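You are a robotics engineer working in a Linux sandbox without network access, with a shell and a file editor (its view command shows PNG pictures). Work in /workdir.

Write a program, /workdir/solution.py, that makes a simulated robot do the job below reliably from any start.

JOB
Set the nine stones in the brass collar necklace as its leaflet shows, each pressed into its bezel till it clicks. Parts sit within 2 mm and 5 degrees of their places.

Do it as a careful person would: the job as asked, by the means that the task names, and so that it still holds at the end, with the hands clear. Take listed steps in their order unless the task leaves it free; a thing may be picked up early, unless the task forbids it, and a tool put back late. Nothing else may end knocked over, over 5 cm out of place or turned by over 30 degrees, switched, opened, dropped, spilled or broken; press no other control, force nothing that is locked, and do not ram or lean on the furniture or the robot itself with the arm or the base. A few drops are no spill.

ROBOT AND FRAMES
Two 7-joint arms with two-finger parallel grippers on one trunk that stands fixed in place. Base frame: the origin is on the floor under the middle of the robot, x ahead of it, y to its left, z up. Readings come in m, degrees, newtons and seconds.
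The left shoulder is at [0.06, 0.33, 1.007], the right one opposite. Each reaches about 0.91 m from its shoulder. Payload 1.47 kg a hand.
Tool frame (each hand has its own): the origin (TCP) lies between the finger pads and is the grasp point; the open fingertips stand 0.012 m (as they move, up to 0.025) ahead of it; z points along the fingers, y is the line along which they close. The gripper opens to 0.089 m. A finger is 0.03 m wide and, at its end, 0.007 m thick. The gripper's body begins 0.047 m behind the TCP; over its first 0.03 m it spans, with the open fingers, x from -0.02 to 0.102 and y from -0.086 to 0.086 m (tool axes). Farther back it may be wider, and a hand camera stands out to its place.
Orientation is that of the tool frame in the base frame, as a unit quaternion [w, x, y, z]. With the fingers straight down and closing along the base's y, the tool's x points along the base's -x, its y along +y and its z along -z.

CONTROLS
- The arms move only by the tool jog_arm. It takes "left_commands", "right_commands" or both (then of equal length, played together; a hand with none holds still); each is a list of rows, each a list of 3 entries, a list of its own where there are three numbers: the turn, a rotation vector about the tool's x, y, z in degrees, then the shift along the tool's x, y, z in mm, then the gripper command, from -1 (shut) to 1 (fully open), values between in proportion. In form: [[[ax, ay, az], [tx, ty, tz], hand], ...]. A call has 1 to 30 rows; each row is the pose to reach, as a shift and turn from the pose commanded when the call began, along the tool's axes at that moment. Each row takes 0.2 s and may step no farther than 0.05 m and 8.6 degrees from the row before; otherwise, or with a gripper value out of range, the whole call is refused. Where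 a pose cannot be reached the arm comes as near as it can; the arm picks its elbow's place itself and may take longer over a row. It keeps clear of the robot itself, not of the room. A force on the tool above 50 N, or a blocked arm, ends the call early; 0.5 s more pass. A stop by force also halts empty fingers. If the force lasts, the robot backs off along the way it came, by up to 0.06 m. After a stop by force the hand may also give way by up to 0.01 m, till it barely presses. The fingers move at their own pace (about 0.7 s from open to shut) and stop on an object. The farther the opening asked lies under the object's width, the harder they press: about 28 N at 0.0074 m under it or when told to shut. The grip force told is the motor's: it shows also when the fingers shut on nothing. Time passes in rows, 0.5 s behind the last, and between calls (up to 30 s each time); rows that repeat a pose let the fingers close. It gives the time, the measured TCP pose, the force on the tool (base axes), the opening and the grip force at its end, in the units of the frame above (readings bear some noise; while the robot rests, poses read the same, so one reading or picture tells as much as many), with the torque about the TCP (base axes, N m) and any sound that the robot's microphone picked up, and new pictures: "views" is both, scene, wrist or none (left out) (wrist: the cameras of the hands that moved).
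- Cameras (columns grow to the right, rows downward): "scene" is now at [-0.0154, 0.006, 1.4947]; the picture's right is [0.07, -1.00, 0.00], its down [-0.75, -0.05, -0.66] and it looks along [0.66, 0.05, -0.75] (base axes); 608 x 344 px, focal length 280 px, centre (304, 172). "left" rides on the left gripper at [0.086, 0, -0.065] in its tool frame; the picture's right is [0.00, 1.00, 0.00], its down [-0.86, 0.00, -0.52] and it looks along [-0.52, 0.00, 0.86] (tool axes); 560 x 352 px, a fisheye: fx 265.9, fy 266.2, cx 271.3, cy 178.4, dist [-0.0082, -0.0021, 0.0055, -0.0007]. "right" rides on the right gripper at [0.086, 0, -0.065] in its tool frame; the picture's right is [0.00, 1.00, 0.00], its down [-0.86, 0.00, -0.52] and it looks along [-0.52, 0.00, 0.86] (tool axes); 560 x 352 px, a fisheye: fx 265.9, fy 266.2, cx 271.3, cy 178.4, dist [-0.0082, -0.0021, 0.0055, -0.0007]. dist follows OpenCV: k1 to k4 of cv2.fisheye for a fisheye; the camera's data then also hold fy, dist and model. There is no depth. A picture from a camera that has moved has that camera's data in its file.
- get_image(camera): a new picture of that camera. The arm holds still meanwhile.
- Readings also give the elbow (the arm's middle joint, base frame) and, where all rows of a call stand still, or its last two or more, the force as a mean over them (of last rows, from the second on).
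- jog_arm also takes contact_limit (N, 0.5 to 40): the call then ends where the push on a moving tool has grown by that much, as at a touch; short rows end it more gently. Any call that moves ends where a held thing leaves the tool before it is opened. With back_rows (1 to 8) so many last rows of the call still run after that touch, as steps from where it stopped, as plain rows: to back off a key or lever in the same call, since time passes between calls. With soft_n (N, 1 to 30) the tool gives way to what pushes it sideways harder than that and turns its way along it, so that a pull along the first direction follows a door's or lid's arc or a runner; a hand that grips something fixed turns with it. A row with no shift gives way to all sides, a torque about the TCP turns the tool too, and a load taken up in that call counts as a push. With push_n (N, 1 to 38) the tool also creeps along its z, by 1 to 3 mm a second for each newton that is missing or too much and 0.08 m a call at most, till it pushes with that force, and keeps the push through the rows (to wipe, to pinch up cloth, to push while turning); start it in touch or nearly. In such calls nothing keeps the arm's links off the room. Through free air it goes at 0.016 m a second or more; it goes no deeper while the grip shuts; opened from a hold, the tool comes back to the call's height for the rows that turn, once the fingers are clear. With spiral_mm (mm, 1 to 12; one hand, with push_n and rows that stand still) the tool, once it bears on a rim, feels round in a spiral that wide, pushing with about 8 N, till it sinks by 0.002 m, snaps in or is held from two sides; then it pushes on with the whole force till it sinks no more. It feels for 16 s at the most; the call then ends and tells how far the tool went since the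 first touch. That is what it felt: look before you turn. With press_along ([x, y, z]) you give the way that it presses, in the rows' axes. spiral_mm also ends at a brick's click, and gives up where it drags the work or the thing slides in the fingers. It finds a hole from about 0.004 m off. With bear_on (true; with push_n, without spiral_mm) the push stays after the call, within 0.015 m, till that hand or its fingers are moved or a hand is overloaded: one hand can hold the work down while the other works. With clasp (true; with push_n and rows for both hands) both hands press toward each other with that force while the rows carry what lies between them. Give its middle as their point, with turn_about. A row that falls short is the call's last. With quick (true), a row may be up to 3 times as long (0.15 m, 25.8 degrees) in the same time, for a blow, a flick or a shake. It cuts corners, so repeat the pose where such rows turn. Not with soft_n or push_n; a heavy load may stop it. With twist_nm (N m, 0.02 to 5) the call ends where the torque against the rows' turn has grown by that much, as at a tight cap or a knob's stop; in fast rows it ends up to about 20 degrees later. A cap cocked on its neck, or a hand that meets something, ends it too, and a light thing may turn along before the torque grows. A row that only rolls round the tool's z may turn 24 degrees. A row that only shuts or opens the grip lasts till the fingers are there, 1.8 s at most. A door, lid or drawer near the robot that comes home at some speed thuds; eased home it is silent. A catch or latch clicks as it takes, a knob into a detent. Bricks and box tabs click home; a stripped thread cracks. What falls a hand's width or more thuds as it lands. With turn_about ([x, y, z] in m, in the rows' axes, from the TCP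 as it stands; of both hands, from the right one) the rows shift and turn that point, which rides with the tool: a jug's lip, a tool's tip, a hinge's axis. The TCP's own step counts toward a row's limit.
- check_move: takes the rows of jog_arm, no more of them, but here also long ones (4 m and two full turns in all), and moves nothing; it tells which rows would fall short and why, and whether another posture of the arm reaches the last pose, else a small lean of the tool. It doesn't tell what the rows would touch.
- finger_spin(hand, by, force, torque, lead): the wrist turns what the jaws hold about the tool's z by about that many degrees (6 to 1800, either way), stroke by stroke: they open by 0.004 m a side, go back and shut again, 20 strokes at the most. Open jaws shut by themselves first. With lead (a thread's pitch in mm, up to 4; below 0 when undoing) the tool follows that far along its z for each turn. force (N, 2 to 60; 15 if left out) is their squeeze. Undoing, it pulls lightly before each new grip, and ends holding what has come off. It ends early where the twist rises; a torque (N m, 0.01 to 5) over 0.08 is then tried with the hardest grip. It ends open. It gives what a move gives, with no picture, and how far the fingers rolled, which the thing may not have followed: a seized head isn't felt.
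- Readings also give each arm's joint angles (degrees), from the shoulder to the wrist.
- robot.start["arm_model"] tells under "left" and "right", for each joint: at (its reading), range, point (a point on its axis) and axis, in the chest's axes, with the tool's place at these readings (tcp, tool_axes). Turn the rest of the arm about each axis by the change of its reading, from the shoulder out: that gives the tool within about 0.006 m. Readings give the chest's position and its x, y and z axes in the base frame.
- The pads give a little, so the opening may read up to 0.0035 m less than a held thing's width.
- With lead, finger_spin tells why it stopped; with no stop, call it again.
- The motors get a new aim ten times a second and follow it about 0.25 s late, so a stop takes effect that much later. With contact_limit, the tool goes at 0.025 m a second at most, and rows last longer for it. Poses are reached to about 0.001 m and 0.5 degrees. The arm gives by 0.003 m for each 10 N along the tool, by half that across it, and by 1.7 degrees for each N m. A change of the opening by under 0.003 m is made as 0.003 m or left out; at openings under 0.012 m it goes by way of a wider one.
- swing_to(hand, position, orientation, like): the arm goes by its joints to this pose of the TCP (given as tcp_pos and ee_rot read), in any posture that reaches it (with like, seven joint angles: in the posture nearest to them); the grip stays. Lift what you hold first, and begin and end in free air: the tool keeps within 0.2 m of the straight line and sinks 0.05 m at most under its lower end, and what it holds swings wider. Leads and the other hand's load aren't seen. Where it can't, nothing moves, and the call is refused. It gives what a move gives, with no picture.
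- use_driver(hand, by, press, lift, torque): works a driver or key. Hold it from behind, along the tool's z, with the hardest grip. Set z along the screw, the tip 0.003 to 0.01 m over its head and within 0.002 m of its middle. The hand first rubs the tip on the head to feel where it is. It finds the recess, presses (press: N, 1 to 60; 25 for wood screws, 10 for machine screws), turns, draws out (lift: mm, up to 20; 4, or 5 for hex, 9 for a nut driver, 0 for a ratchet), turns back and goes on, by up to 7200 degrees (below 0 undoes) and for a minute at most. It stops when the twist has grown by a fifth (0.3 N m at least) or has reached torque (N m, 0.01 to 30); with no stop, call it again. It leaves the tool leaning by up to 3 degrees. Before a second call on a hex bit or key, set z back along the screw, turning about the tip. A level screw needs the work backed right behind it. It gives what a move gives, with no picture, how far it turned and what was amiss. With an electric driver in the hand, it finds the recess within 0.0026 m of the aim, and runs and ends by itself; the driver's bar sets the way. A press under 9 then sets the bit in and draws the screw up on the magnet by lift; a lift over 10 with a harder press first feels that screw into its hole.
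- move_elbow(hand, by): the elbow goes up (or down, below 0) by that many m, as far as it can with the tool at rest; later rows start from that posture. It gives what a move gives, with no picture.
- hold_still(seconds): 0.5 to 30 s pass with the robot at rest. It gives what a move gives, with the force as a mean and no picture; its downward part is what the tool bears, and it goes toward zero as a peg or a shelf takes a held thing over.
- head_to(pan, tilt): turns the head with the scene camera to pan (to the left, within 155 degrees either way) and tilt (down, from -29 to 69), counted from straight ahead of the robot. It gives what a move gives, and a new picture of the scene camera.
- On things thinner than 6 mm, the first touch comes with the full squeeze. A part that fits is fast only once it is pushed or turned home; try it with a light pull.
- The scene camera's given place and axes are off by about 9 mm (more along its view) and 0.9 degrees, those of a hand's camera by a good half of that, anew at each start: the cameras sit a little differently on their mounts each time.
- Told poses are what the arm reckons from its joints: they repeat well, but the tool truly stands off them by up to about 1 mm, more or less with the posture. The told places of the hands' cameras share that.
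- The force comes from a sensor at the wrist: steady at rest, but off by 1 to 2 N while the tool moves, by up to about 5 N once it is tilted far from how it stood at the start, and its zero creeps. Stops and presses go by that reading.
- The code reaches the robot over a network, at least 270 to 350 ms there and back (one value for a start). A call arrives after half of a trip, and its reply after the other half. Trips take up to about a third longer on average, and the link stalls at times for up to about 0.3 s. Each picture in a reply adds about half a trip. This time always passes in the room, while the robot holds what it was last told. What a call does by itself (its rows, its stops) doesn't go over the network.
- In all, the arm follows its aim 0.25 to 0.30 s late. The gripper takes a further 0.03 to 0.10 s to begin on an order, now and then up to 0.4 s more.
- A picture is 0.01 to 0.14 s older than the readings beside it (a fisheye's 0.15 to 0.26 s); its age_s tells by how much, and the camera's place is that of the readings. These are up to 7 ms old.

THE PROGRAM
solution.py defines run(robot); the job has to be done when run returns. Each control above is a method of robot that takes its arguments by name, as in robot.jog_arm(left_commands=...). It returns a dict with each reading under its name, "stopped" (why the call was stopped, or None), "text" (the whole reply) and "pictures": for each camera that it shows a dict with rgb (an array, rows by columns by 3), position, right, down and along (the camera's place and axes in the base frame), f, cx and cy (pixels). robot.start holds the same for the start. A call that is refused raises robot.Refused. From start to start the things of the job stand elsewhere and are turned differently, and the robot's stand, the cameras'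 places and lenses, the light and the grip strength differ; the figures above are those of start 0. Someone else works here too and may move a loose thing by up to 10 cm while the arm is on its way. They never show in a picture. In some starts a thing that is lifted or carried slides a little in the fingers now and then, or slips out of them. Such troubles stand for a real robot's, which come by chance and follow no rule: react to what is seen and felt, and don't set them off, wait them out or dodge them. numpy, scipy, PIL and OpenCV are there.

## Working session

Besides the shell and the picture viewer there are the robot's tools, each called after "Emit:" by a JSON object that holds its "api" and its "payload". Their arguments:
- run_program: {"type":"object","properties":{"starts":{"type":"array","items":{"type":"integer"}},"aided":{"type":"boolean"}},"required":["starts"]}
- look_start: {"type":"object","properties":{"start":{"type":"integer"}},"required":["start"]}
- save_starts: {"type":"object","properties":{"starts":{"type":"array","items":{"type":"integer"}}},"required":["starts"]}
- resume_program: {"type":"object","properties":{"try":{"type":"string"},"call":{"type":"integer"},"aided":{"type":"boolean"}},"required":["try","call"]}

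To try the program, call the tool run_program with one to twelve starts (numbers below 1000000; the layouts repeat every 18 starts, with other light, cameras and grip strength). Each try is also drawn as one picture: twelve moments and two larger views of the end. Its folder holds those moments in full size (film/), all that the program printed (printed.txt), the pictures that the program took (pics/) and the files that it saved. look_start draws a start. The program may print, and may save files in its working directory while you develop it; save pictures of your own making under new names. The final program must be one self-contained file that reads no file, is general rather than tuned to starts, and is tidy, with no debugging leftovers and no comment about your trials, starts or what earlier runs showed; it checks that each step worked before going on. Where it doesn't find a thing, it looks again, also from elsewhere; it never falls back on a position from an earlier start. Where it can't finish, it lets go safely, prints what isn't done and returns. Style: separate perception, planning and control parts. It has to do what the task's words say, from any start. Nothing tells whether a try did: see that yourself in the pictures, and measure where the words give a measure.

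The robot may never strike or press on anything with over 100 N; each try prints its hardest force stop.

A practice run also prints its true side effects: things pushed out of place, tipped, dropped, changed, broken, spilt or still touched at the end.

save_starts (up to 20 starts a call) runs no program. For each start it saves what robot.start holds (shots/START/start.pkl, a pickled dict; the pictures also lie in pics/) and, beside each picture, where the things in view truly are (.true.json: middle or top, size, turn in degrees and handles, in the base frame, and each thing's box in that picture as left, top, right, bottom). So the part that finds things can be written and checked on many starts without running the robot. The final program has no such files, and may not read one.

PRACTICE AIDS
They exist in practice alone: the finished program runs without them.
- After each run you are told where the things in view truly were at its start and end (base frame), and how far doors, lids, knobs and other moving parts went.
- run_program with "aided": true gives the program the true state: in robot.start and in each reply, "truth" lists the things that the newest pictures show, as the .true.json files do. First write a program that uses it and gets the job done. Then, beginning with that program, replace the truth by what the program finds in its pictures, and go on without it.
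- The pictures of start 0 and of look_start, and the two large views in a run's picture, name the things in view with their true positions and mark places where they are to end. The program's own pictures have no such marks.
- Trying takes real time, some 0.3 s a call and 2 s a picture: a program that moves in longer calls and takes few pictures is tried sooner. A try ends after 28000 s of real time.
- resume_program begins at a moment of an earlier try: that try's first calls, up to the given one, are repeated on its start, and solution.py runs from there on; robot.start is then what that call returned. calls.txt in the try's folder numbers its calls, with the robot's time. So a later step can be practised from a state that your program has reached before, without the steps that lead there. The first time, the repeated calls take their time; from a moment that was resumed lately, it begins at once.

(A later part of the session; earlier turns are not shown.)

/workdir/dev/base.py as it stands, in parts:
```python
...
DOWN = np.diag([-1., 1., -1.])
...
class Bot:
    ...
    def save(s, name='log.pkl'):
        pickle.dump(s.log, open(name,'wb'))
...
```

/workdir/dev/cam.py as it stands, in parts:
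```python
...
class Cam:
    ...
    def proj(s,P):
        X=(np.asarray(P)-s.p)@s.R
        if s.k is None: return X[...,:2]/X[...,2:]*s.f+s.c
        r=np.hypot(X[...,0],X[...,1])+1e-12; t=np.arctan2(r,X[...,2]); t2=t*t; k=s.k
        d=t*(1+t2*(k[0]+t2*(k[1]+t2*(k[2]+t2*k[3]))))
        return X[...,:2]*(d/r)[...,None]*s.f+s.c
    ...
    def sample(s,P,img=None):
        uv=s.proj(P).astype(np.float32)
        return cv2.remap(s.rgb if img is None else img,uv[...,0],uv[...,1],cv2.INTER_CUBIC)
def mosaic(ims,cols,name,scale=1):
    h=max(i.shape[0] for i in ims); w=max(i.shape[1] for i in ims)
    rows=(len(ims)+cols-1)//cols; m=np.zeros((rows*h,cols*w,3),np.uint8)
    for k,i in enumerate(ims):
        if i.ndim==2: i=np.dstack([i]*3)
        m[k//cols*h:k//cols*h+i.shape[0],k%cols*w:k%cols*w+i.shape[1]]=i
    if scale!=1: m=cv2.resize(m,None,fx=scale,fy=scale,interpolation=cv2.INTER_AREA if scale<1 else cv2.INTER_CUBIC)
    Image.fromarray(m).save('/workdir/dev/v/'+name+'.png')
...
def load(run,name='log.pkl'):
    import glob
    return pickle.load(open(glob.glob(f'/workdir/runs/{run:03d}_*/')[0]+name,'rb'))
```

View /workdir/dev/v/a.png

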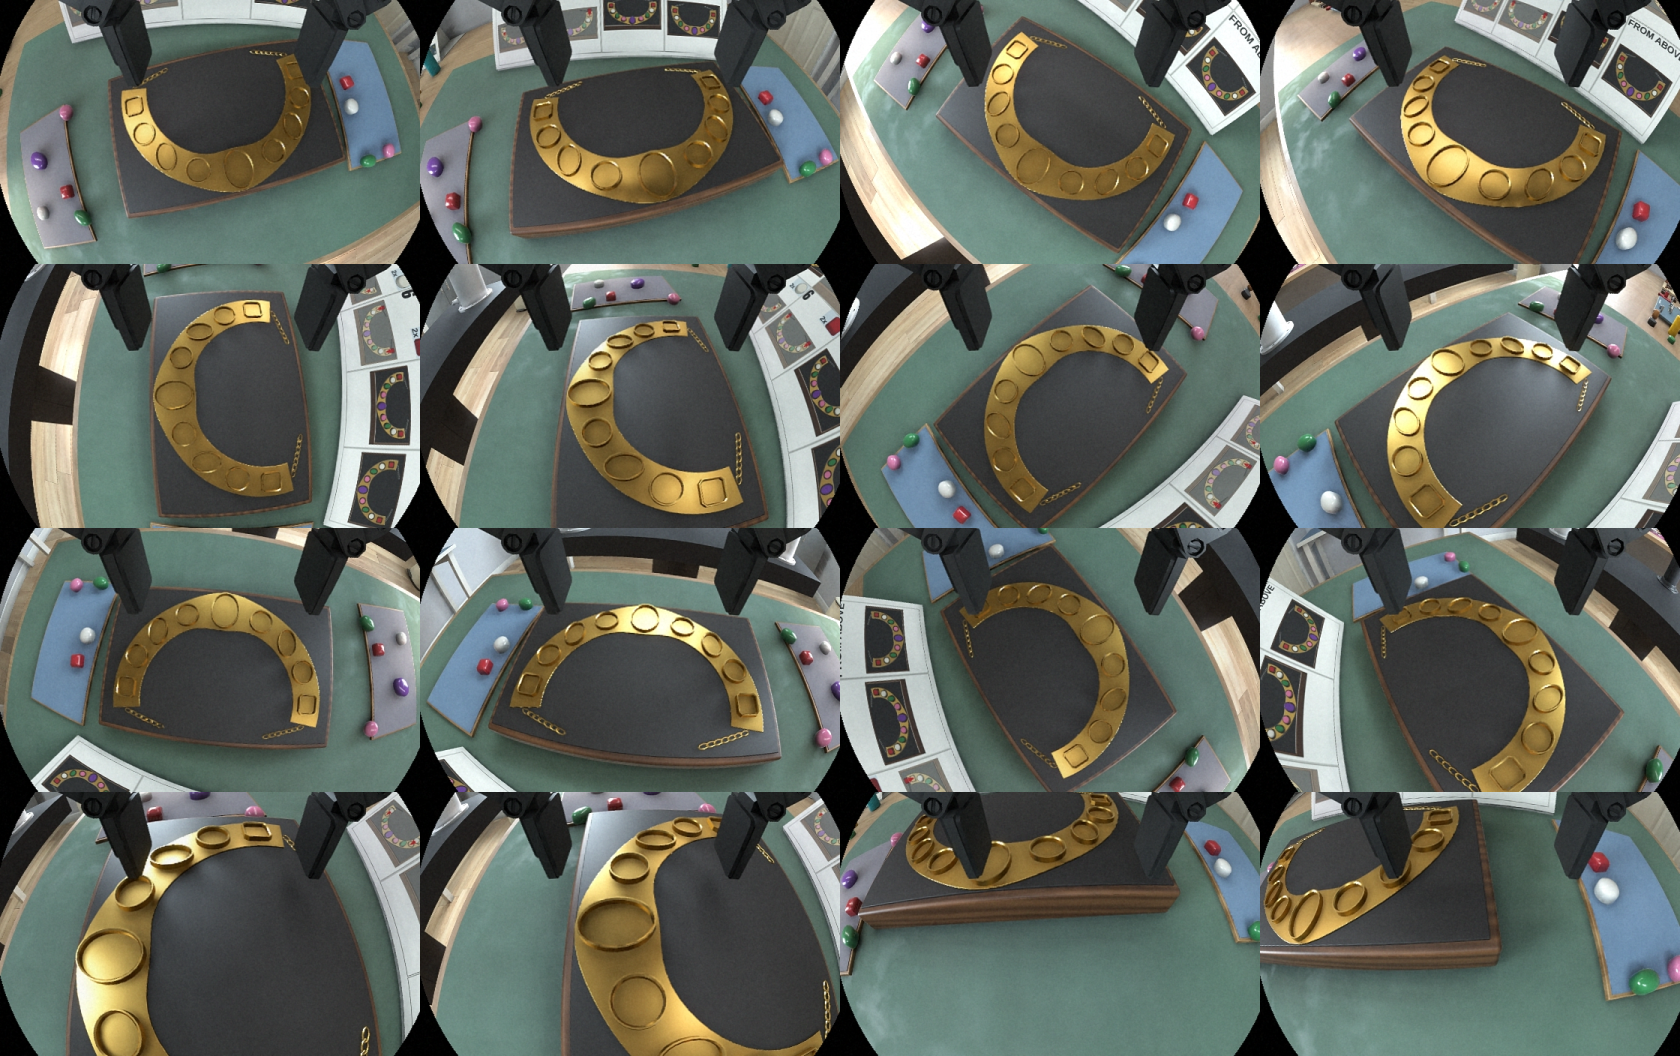

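View /workdir/dev/v/b.png

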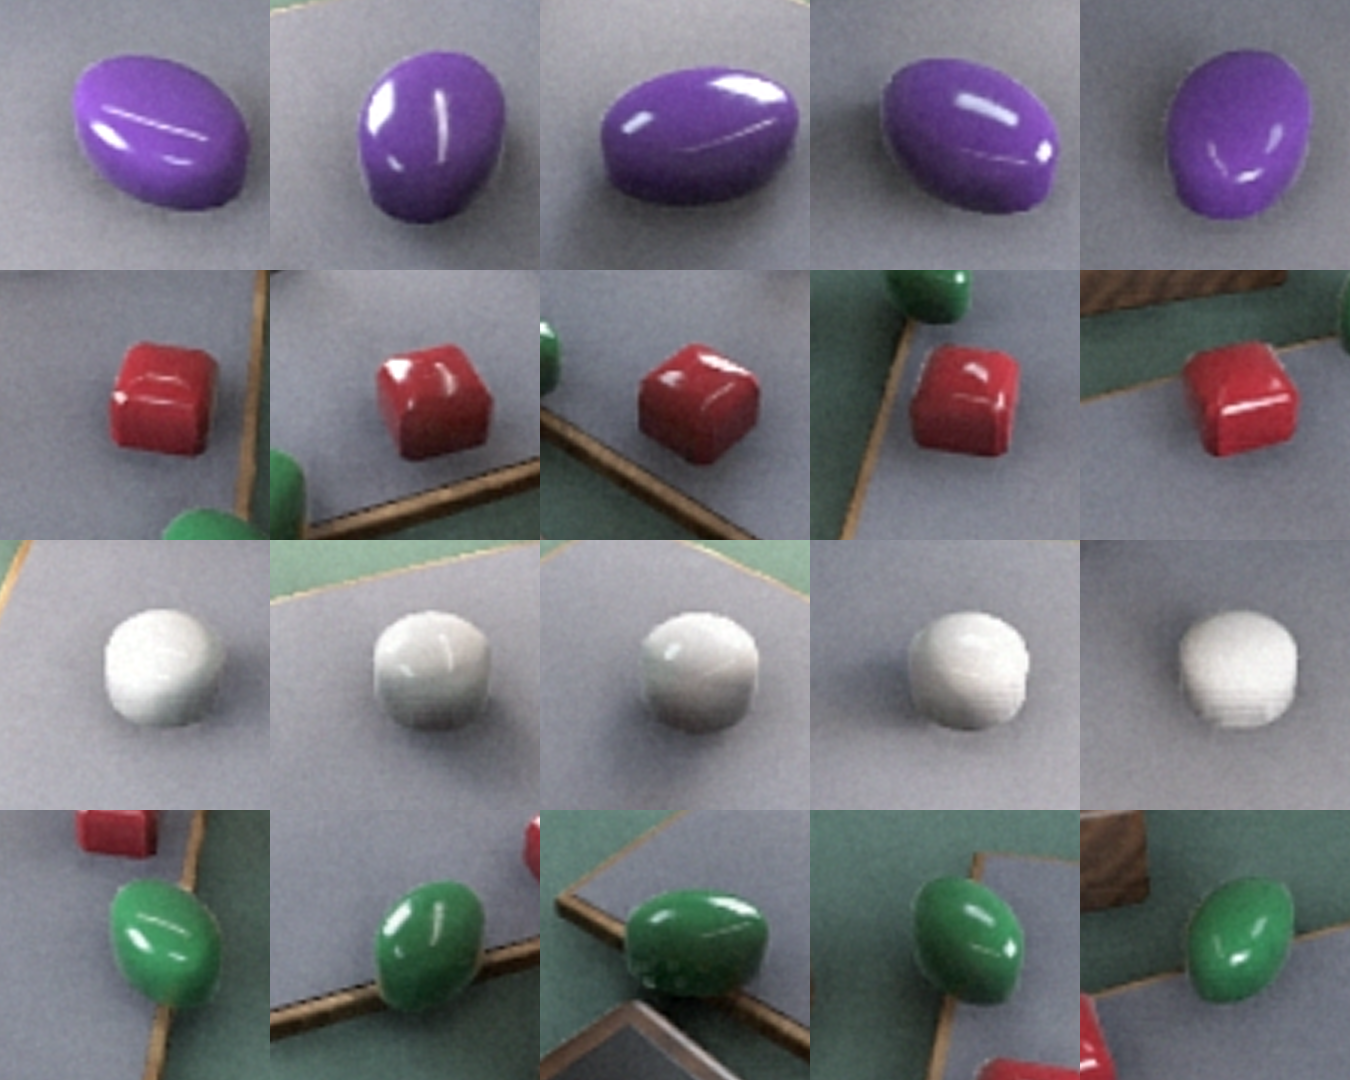

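```bash
cd /workdir/dev; cat > m1.py <<'EOF'
from cam import *
from scipy.optimize import least_squares
L=load(4)[:12]
def rz(d): return Rot.from_euler('z', d, degrees=True).as_matrix()
# collar frame
c0=np.array([0.569,-0.043,0]); R0=rz(-86)
s=0.00025
gx,gy=np.meshgrid(np.arange(-0.14,0.14,s),np.arange(0.1,-0.1,-s))
def rect(cam,z): return cam.sample(np.dstack([gx,gy,np.full_like(gx,z)])@R0.T+c0)
if __name__=='__main__':
    ims=[rect(Cam(L[i]['pic']),0.772) for i in (0,4,8,10)]
    for im in ims:
        for x in np.arange(-0.14,0.14,0.02): cv2.line(im,(int(round((x+0.14)/s)),0),(int(round((x+0.14)/s)),799),(0,255,255),1)
        for y in np.arange(-0.1,0.1,0.02): cv2.line(im,(0,int(round((0.1-y)/s))),(1120,int(round((0.1-y)/s))),(0,255,255),1)
    mosaic(ims,2,'a',0.7)
EOF
python3 m1.py
```

```text
(no output)
```

View /workdir/dev/v/a.png

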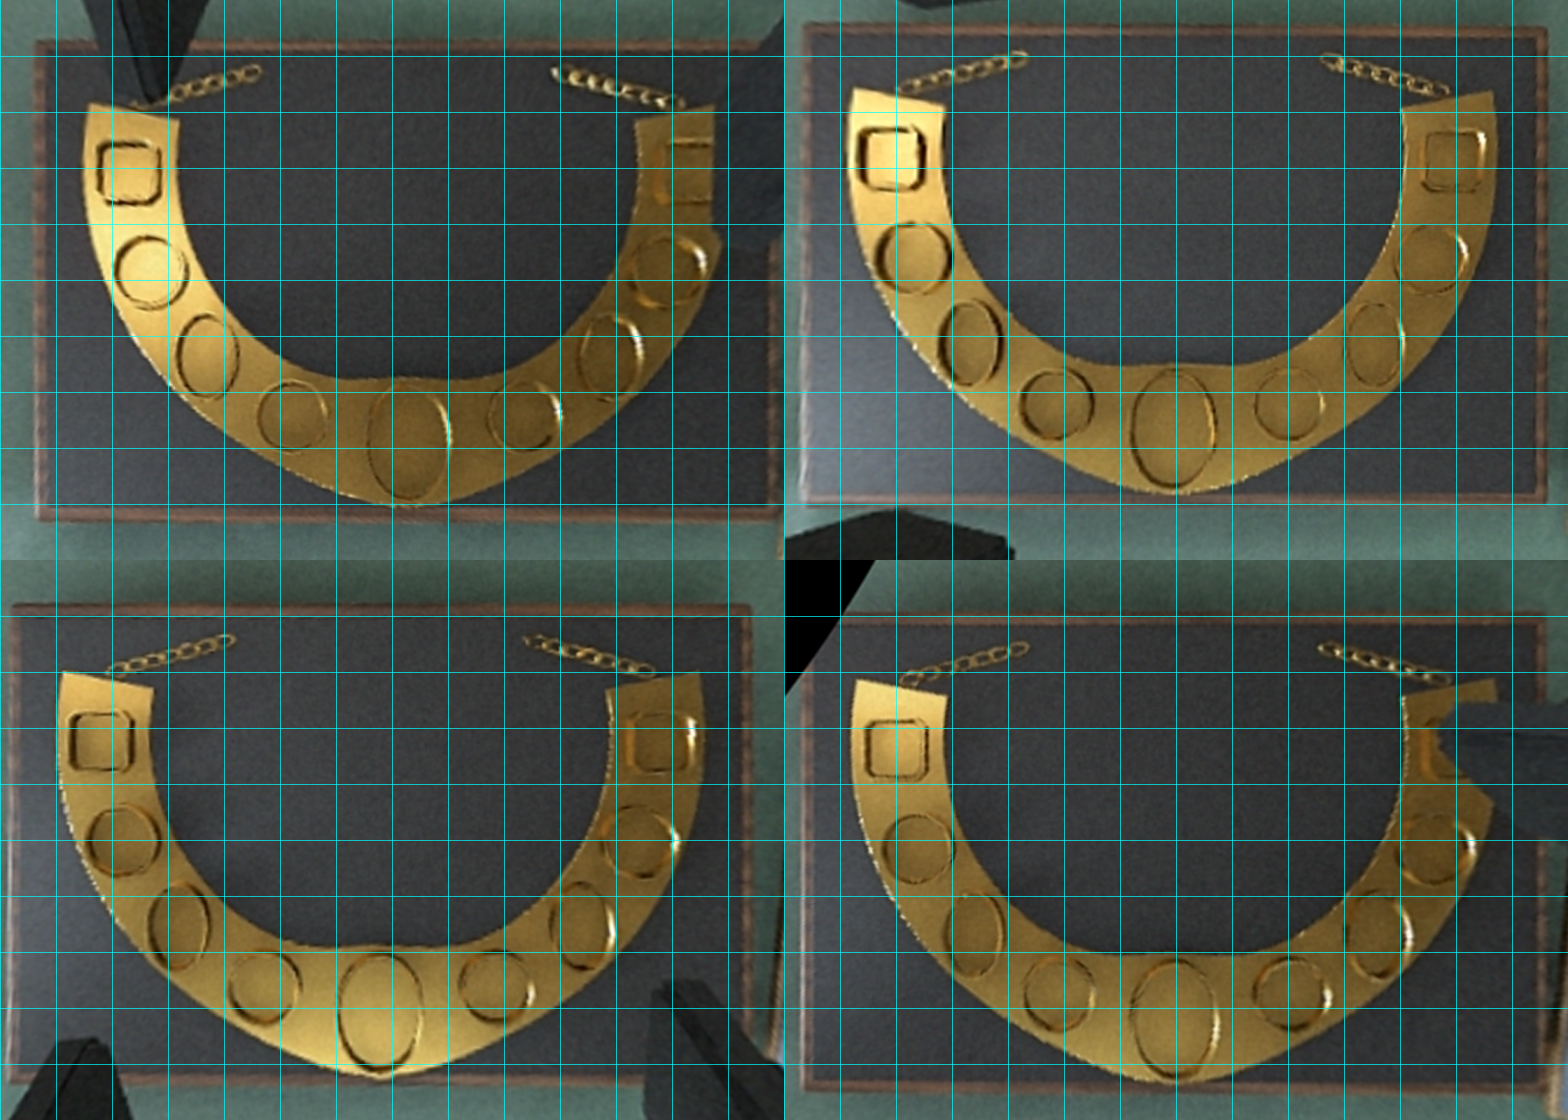

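```bash
cd /workdir/dev; cat > m2.py <<'EOF'
from cam import *
from scipy.optimize import least_squares
from scipy.interpolate import CubicSpline
from scipy import ndimage as ndi
np.set_printoptions(precision=2,suppress=True,linewidth=160)
L=load(4)[:12]
def rz(d): return Rot.from_euler('z', d, degrees=True).as_matrix()
KN=np.array([0,6,12,18,24,32,42,56,72,88,101.])
def outline(m,n=2.0):
    # m: r_out(11), r_in(11), end angle; frame at circle centre, mm
    th=np.arange(-98,98.1,n); P=[];N=[]
    for r,sg in ((m[:11],1),(m[11:22],-1)):
        cs=CubicSpline(KN,r,bc_type=((1,0),(2,0)))
        f=lambda t:np.stack([np.sin(np.radians(t)),-np.cos(np.radians(t))],-1)*cs(abs(t))[:,None]
        p=f(th); t=f(th+.1)-f(th-.1); t/=np.linalg.norm(t,axis=1)[:,None]
        P.append(p); N.append(sg*np.stack([t[:,1],-t[:,0]],1))
    for sg in (1,-1):
        a=np.radians(m[22]); r=np.linspace(82,108,9)
        P.append(np.stack([sg*np.sin(a)*r,-np.cos(a)*r+m[23]*(r-95)],1)); N.append(np.tile([sg*np.cos(a),np.sin(a)],(9,1)))
    return np.vstack(P),np.vstack(N)
m0=np.r_[118,117.5,116,114,113,112,111.5,111,111,111,111, 72,72.5,74,76,77,78,78.5,79,79,79,79, 101,0]
def feat(rgb):
    f=rgb.astype(np.float32); return f[...,0]*0.75+f[...,1]*0.25-f[...,2]*0.8
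F=[feat(r['pic']['rgb']) for r in L]
def unpack(x):
    return x[:6],x[6:11],x[11:35],x[35:36],x[36:].reshape(-1,6)
def pts(x,i):
    corr,col,m,bias,dv=unpack(x)
    c=corr+dv[i]; cam=Cam(L[i]['pic'],np.r_[c[:3]/1000,np.radians(c[3:])])
    P,N=outline(m); R=rz(col[3])
    P=np.c_[P/1000,np.zeros(len(P))]@R.T+col[:3]/1000; N=np.c_[N,np.zeros(len(N))]@R.T
    face=((cam.p-P)*N).sum(1)>0
    P[face,2]-=col[4]/1000
    uv=cam.proj(P); T=np.cross([0,0,1],N); t=cam.proj(P+T*1e-4)-uv; t/=np.linalg.norm(t,axis=1)[:,None]
    n=np.stack([t[:,1],-t[:,0]],1); n*=np.sign(((cam.proj(P+N*1e-4)-uv)*n).sum(1))[:,None]
    # hidden by bezel rims when seen flat
    return uv+bias*n,n,cam,face
def measure(x,w):
    out=[]
    for i in range(len(L)):
        uv,n,cam,face=pts(x,i); s=np.arange(-w,w+.01,.25)
        q=uv[:,None]+n[:,None]*s[:,None]
        pr=ndi.map_coordinates(F[i],[q[...,1],q[...,0]],order=3,mode='nearest')
        g=-ndi.gaussian_filter1d(pr,2.5,axis=1,order=1); k=g[:,1:-1].argmax(1)+1; j=np.arange(len(k))
        a,b,c=g[j,k-1],g[j,k],g[j,k+1]; d=np.clip(0.5*(a-c)/np.minimum(a-2*b+c,-1e-6),-1,1)
        ok=(b>3)&(uv[:,0]>3)&(uv[:,0]<556)&(uv[:,1]>3)&(uv[:,1]<348)
        out.append((uv+n*(s[k]+d*.25)[:,None],n,ok))
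    return out
def res(x,M,sv):
    r=[((pts(x,i)[0]-e)*n).sum(1)*ok for i,(e,n,ok) in enumerate(M)]
    dv=unpack(x)[4]; m=unpack(x)[2]
    return np.concatenate(r+[(dv/np.array([.4,.4,.4,.05,.05,.05])*sv).ravel(),[(m[:11]+m[11:22]-190).sum()*0.0+(m[0]+m[11]-190)*3]])
if __name__=='__main__':
    c=np.array([569,-43,0])+rz(-86)@[0,37,0]
    x=np.r_[np.zeros(6),c[0],c[1],772,-86,1.5,m0,0,np.zeros(72)]
    for w,free,sv in ((14,range(10),1),(8,range(10),1),(5,range(36),1),(3,range(108),.6),(2,range(108),.6)):
        M=measure(x,w); free=np.array(list(free))
        def f(y):
            z=x.copy(); z[free]=y; return res(z,M,sv)
        r=least_squares(f,x[free],loss='cauchy',f_scale=max(.3,w/6),max_nfev=12); x[free]=r.x
        rr=r.fun[r.fun!=0]; print(w,np.median(abs(rr)),len(rr))
    for u in unpack(x): print(u)
    m=unpack(x)[2]; print((m[:11]+m[11:22])/2,(m[:11]-m[11:22])/2)
    np.save('m2.npy',x)
EOF
time python3 m2.py
```

```text
14 0.6673985655376717 2548
8 0.6415389572720116 2557
5 0.20319441775716368 2545
3 0.1298623029633808 2613
2 0.11948928100068823 2587
[ 5.48 -0.31  3.36  0.37 -0.15  0.35]
[606.5  -40.99 772.02 -86.43   0.18]
[117.7  116.86 115.29 113.59 112.44 111.8  111.88 112.25 112.87 113.49 113.96  72.3   73.1   74.73  76.58  77.91  78.89  79.37  79.83  80.4   81.04  81.61
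 102.3   -0.02]
[0.25]
[[-0.28  0.27 -0.3  -0.01  0.    0.  ]
 [-0.02 -0.13  0.21  0.    0.    0.01]
 [-0.12 -0.04  0.22  0.   -0.    0.01]
 [ 0.11  0.09 -0.02 -0.    0.01  0.  ]
 [ 0.19  0.03  0.14  0.    0.01 -0.01]
 [-0.07  0.14 -0.09 -0.   -0.    0.01]
 [ 0.15  0.02  0.02 -0.05  0.   -0.  ]
 [-0.01 -0.05  0.21 -0.02 -0.01 -0.02]
 [ 0.06 -0.09 -0.05  0.01 -0.01  0.  ]
 [ 0.33  0.   -0.02  0.02 -0.02 -0.06]
 [-0.05 -0.05 -0.09  0.01  0.   -0.  ]
 [-0.28 -0.04 -0.15  0.01  0.01 -0.  ]]
[95.   94.98 95.01 95.08 95.18 95.34 95.62 96.04 96.64 97.27 97.79] [22.7  21.88 20.28 18.51 17.26 16.45 16.25 16.21 16.23 16.22 16.17]
real	0m27.786s
user	0m31.683s
sys	0m0.136s
```

```bash
cd /workdir/dev; cat > m3.py <<'EOF'
from m2 import *
x=np.load('m2.npy'); corr,col,m,bias,dv=unpack(x)
cams=[pts(x,i)[2] for i in range(12)]
R=rz(col[3]); o=col[:3]/1000+R@[0,-0.00235,0]*-1
def grid(x0,x1,y0,y1,s,z):
    gx,gy=np.meshgrid(np.arange(x0,x1,s),np.arange(y1,y0,-s))
    return np.dstack([gx,gy,np.full_like(gx,z)])/1000@R.T+o
def norm(im):
    g=np.log(im[...,0].astype(np.float32)+10); return g-cv2.GaussianBlur(g,(0,0),25)
if __name__=='__main__':
    ims=[]
    for z in (0,4):
        G=grid(-140,140,-130,60,0.2,z)
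        st=np.array([c.sample(G) for c in cams]); im=np.median(st,0).astype(np.uint8); ims.append(im)
    mosaic(ims,1,'a',0.9)
EOF
python3 m3.py
```

```text
(no output)
```

View /workdir/dev/v/a.png

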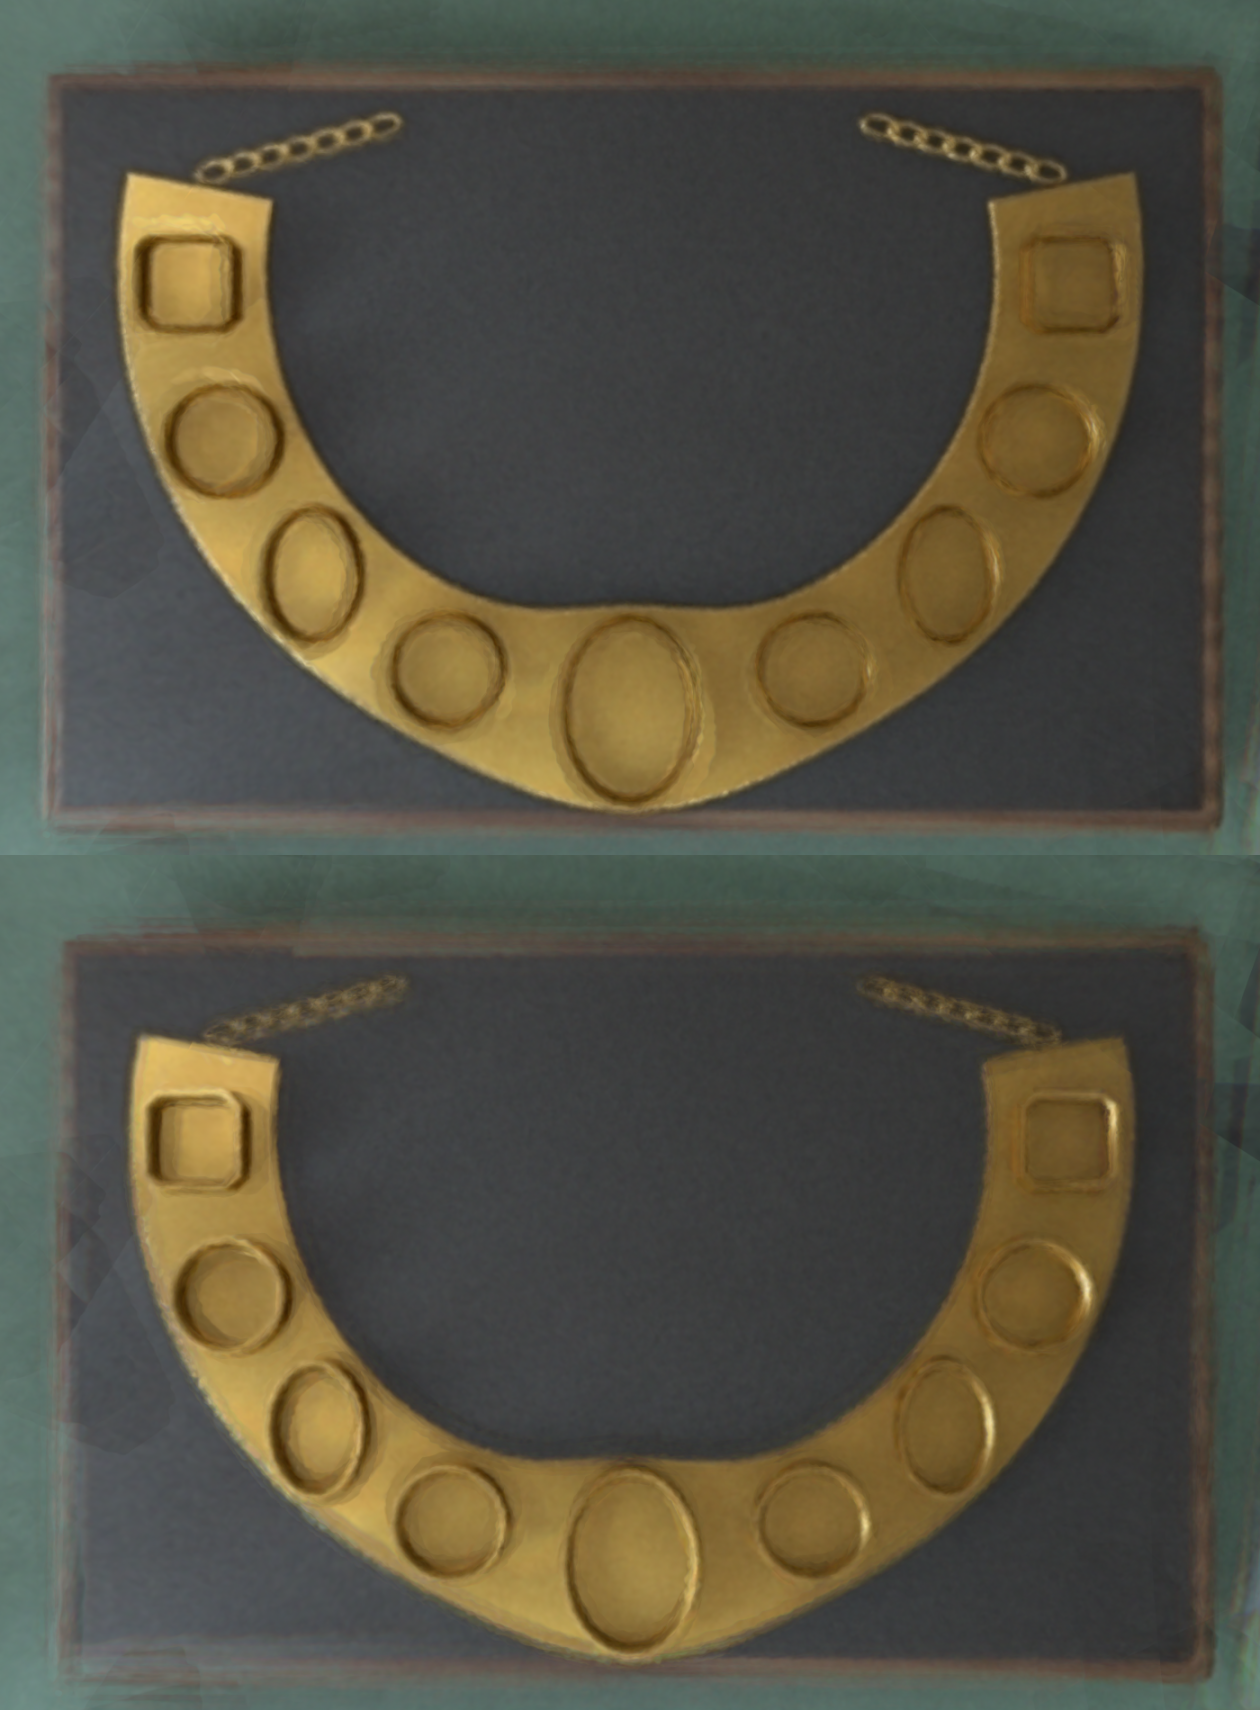

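```bash
cd /workdir
cd dev; cat > m4.py <<'EOF'
from cam import *
from scipy.optimize import least_squares
from scipy import ndimage as ndi
import m2
np.set_printoptions(precision=2,suppress=True,linewidth=160)
rz=m2.rz
# stone shapes from the close views of run 4
x=np.load('m2.npy'); corr=x[:6]; corr=np.r_[corr[:3]/1000,np.radians(corr[3:])]
L=load(4)
S={'purple':([559,250],-25,13.5,19),'red':([509,188],99,9,9),'white':([477,254],0,11,11),'green':([473,166],140,9,13.5)}
def body(name,a,b,ch,prof):
    if name=='red': o=np.array([[sx*p,sy*q] for sx in(1,-1) for sy in (1,-1) for p,q in ((a,a-ch),(a-ch,a))])
    else: t=np.radians(np.arange(0,360,5)); o=np.c_[a*np.cos(t),b*np.sin(t)]
    return np.vstack([np.c_[o*s,np.full(len(o),z)] for z,s in prof])/1000
def profile(q):
    bev,s0,zw,s1,s2,s3,s4=q
    return [(0,s0),(bev,1),(zw,1),(11.5,s1),(13,s2),(14.2,s3),(15,s4)]
def silhouette(cam,V,n=64):
    uv=cam.proj(V); k=cv2.convexHull(uv.astype(np.float32),returnPoints=False)[:,0]; k=np.r_[k,k[0]]
    d=np.diff(uv[k],axis=0); l=np.linalg.norm(d,axis=1); s=np.r_[0,l.cumsum()]; t=(np.arange(n)+.5)/n*s[-1]
    i=np.searchsorted(s,t)-1; f=(t-s[i])/l[i]
    nn=np.c_[d[i,1],-d[i,0]]/l[i,None]; p=uv[k[i]]+d[i]*f[:,None]
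    if ((p-p.mean(0))*nn).sum()<0: nn=-nn
    return k[i],k[i+1],f,p,nn
for name,(c,yaw,a,b) in S.items():
    cams=[Cam(r['pic'],corr) for r in L if r['tag']==name]
    x=np.r_[c,746,yaw,a,b,2.,.8,.95,9,.9,.75,.5,.2,np.zeros(15)]
    def V(x,j): return body(name,x[4],x[5] if name!='white' else x[4],x[6],profile(x[7:14]))@rz(x[3]).T+(x[:3]+x[14+3*j:17+3*j])/1000
    for w,free in ((6,range(4)),(4,range(4)),(3,range(29)),(2,range(29)),(2,range(29)),(2,range(29))):
        M=[]
        for j,cam in enumerate(cams):
            k0,k1,f,p,n=silhouette(cam,V(x,j)); s=np.arange(-w,w+.01,.25); q=p[:,None]+n[:,None]*s[:,None]
            lab=cv2.cvtColor(cam.rgb.astype(np.float32)/255,cv2.COLOR_RGB2Lab)
            g=np.sqrt(sum(ndi.gaussian_filter1d(ndi.map_coordinates(lab[...,c],[q[...,1],q[...,0]],order=3),2,axis=1,order=1)**2 for c in range(3)))
            k=g[:,1:-1].argmax(1)+1; i=np.arange(len(k)); A,B,C=g[i,k-1],g[i,k],g[i,k+1]; d=np.clip(.5*(A-C)/np.minimum(A-2*B+C,-1e-6),-1,1)
            M.append((k0,k1,f,p+n*(s[k]+d*.25)[:,None],n))
        free=np.array(list(free))
        def fun(y):
            z=x.copy(); z[free]=y; r=[]
            for j,(k0,k1,f,e,n) in enumerate(M):
                v=V(z,j); r.append(((cams[j].proj(v[k0]*(1-f)[:,None]+v[k1]*f[:,None])-e)*n).sum(1))
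            return np.concatenate(r+[z[14:]*1.0,(z[4:14]-x[4:14])*np.r_[.1,.1,.1,.5,3,.1,1,1,1,1],[(z[2]-746)*.3]])
        r=least_squares(fun,x[free],loss='cauchy',f_scale=.3,max_nfev=15); x[free]=r.x
    print(name,x[:14],np.median(abs(r.fun[:320])),x[14:].std())
EOF
python3 m4.py; python3 -c "
from cam import *
L=load(4); mosaic([r['pic']['rgb'][::-1,::-1][:200,100:460] for r in L if r['tag']=='fing'],3,'a',1.4)"
```

```text
purple [559.41 249.59 746.33 -25.66  12.91  18.59   2.     5.02   0.97   9.27   0.91   0.75   0.5    0.2 ] 0.20434988913026578 0.2550358788352669
red [509.4  187.19 746.07  98.44   8.74   9.     1.76   1.03   0.91   9.05   0.92   0.78   0.5    0.2 ] 0.15889177519110786 0.1691087868900094
white [477.31 253.54 746.03 -11.61  10.83  11.     2.     1.25   0.91  10.22   0.95   0.82   0.5    0.2 ] 0.2134964970391029 1.5360795395736773
green [472.87 165.12 746.   138.77   8.6   13.31   2.     5.05   0.92   9.5    0.91   0.79   0.5    0.2 ] 0.26307411874588915 0.15376373142643074
```

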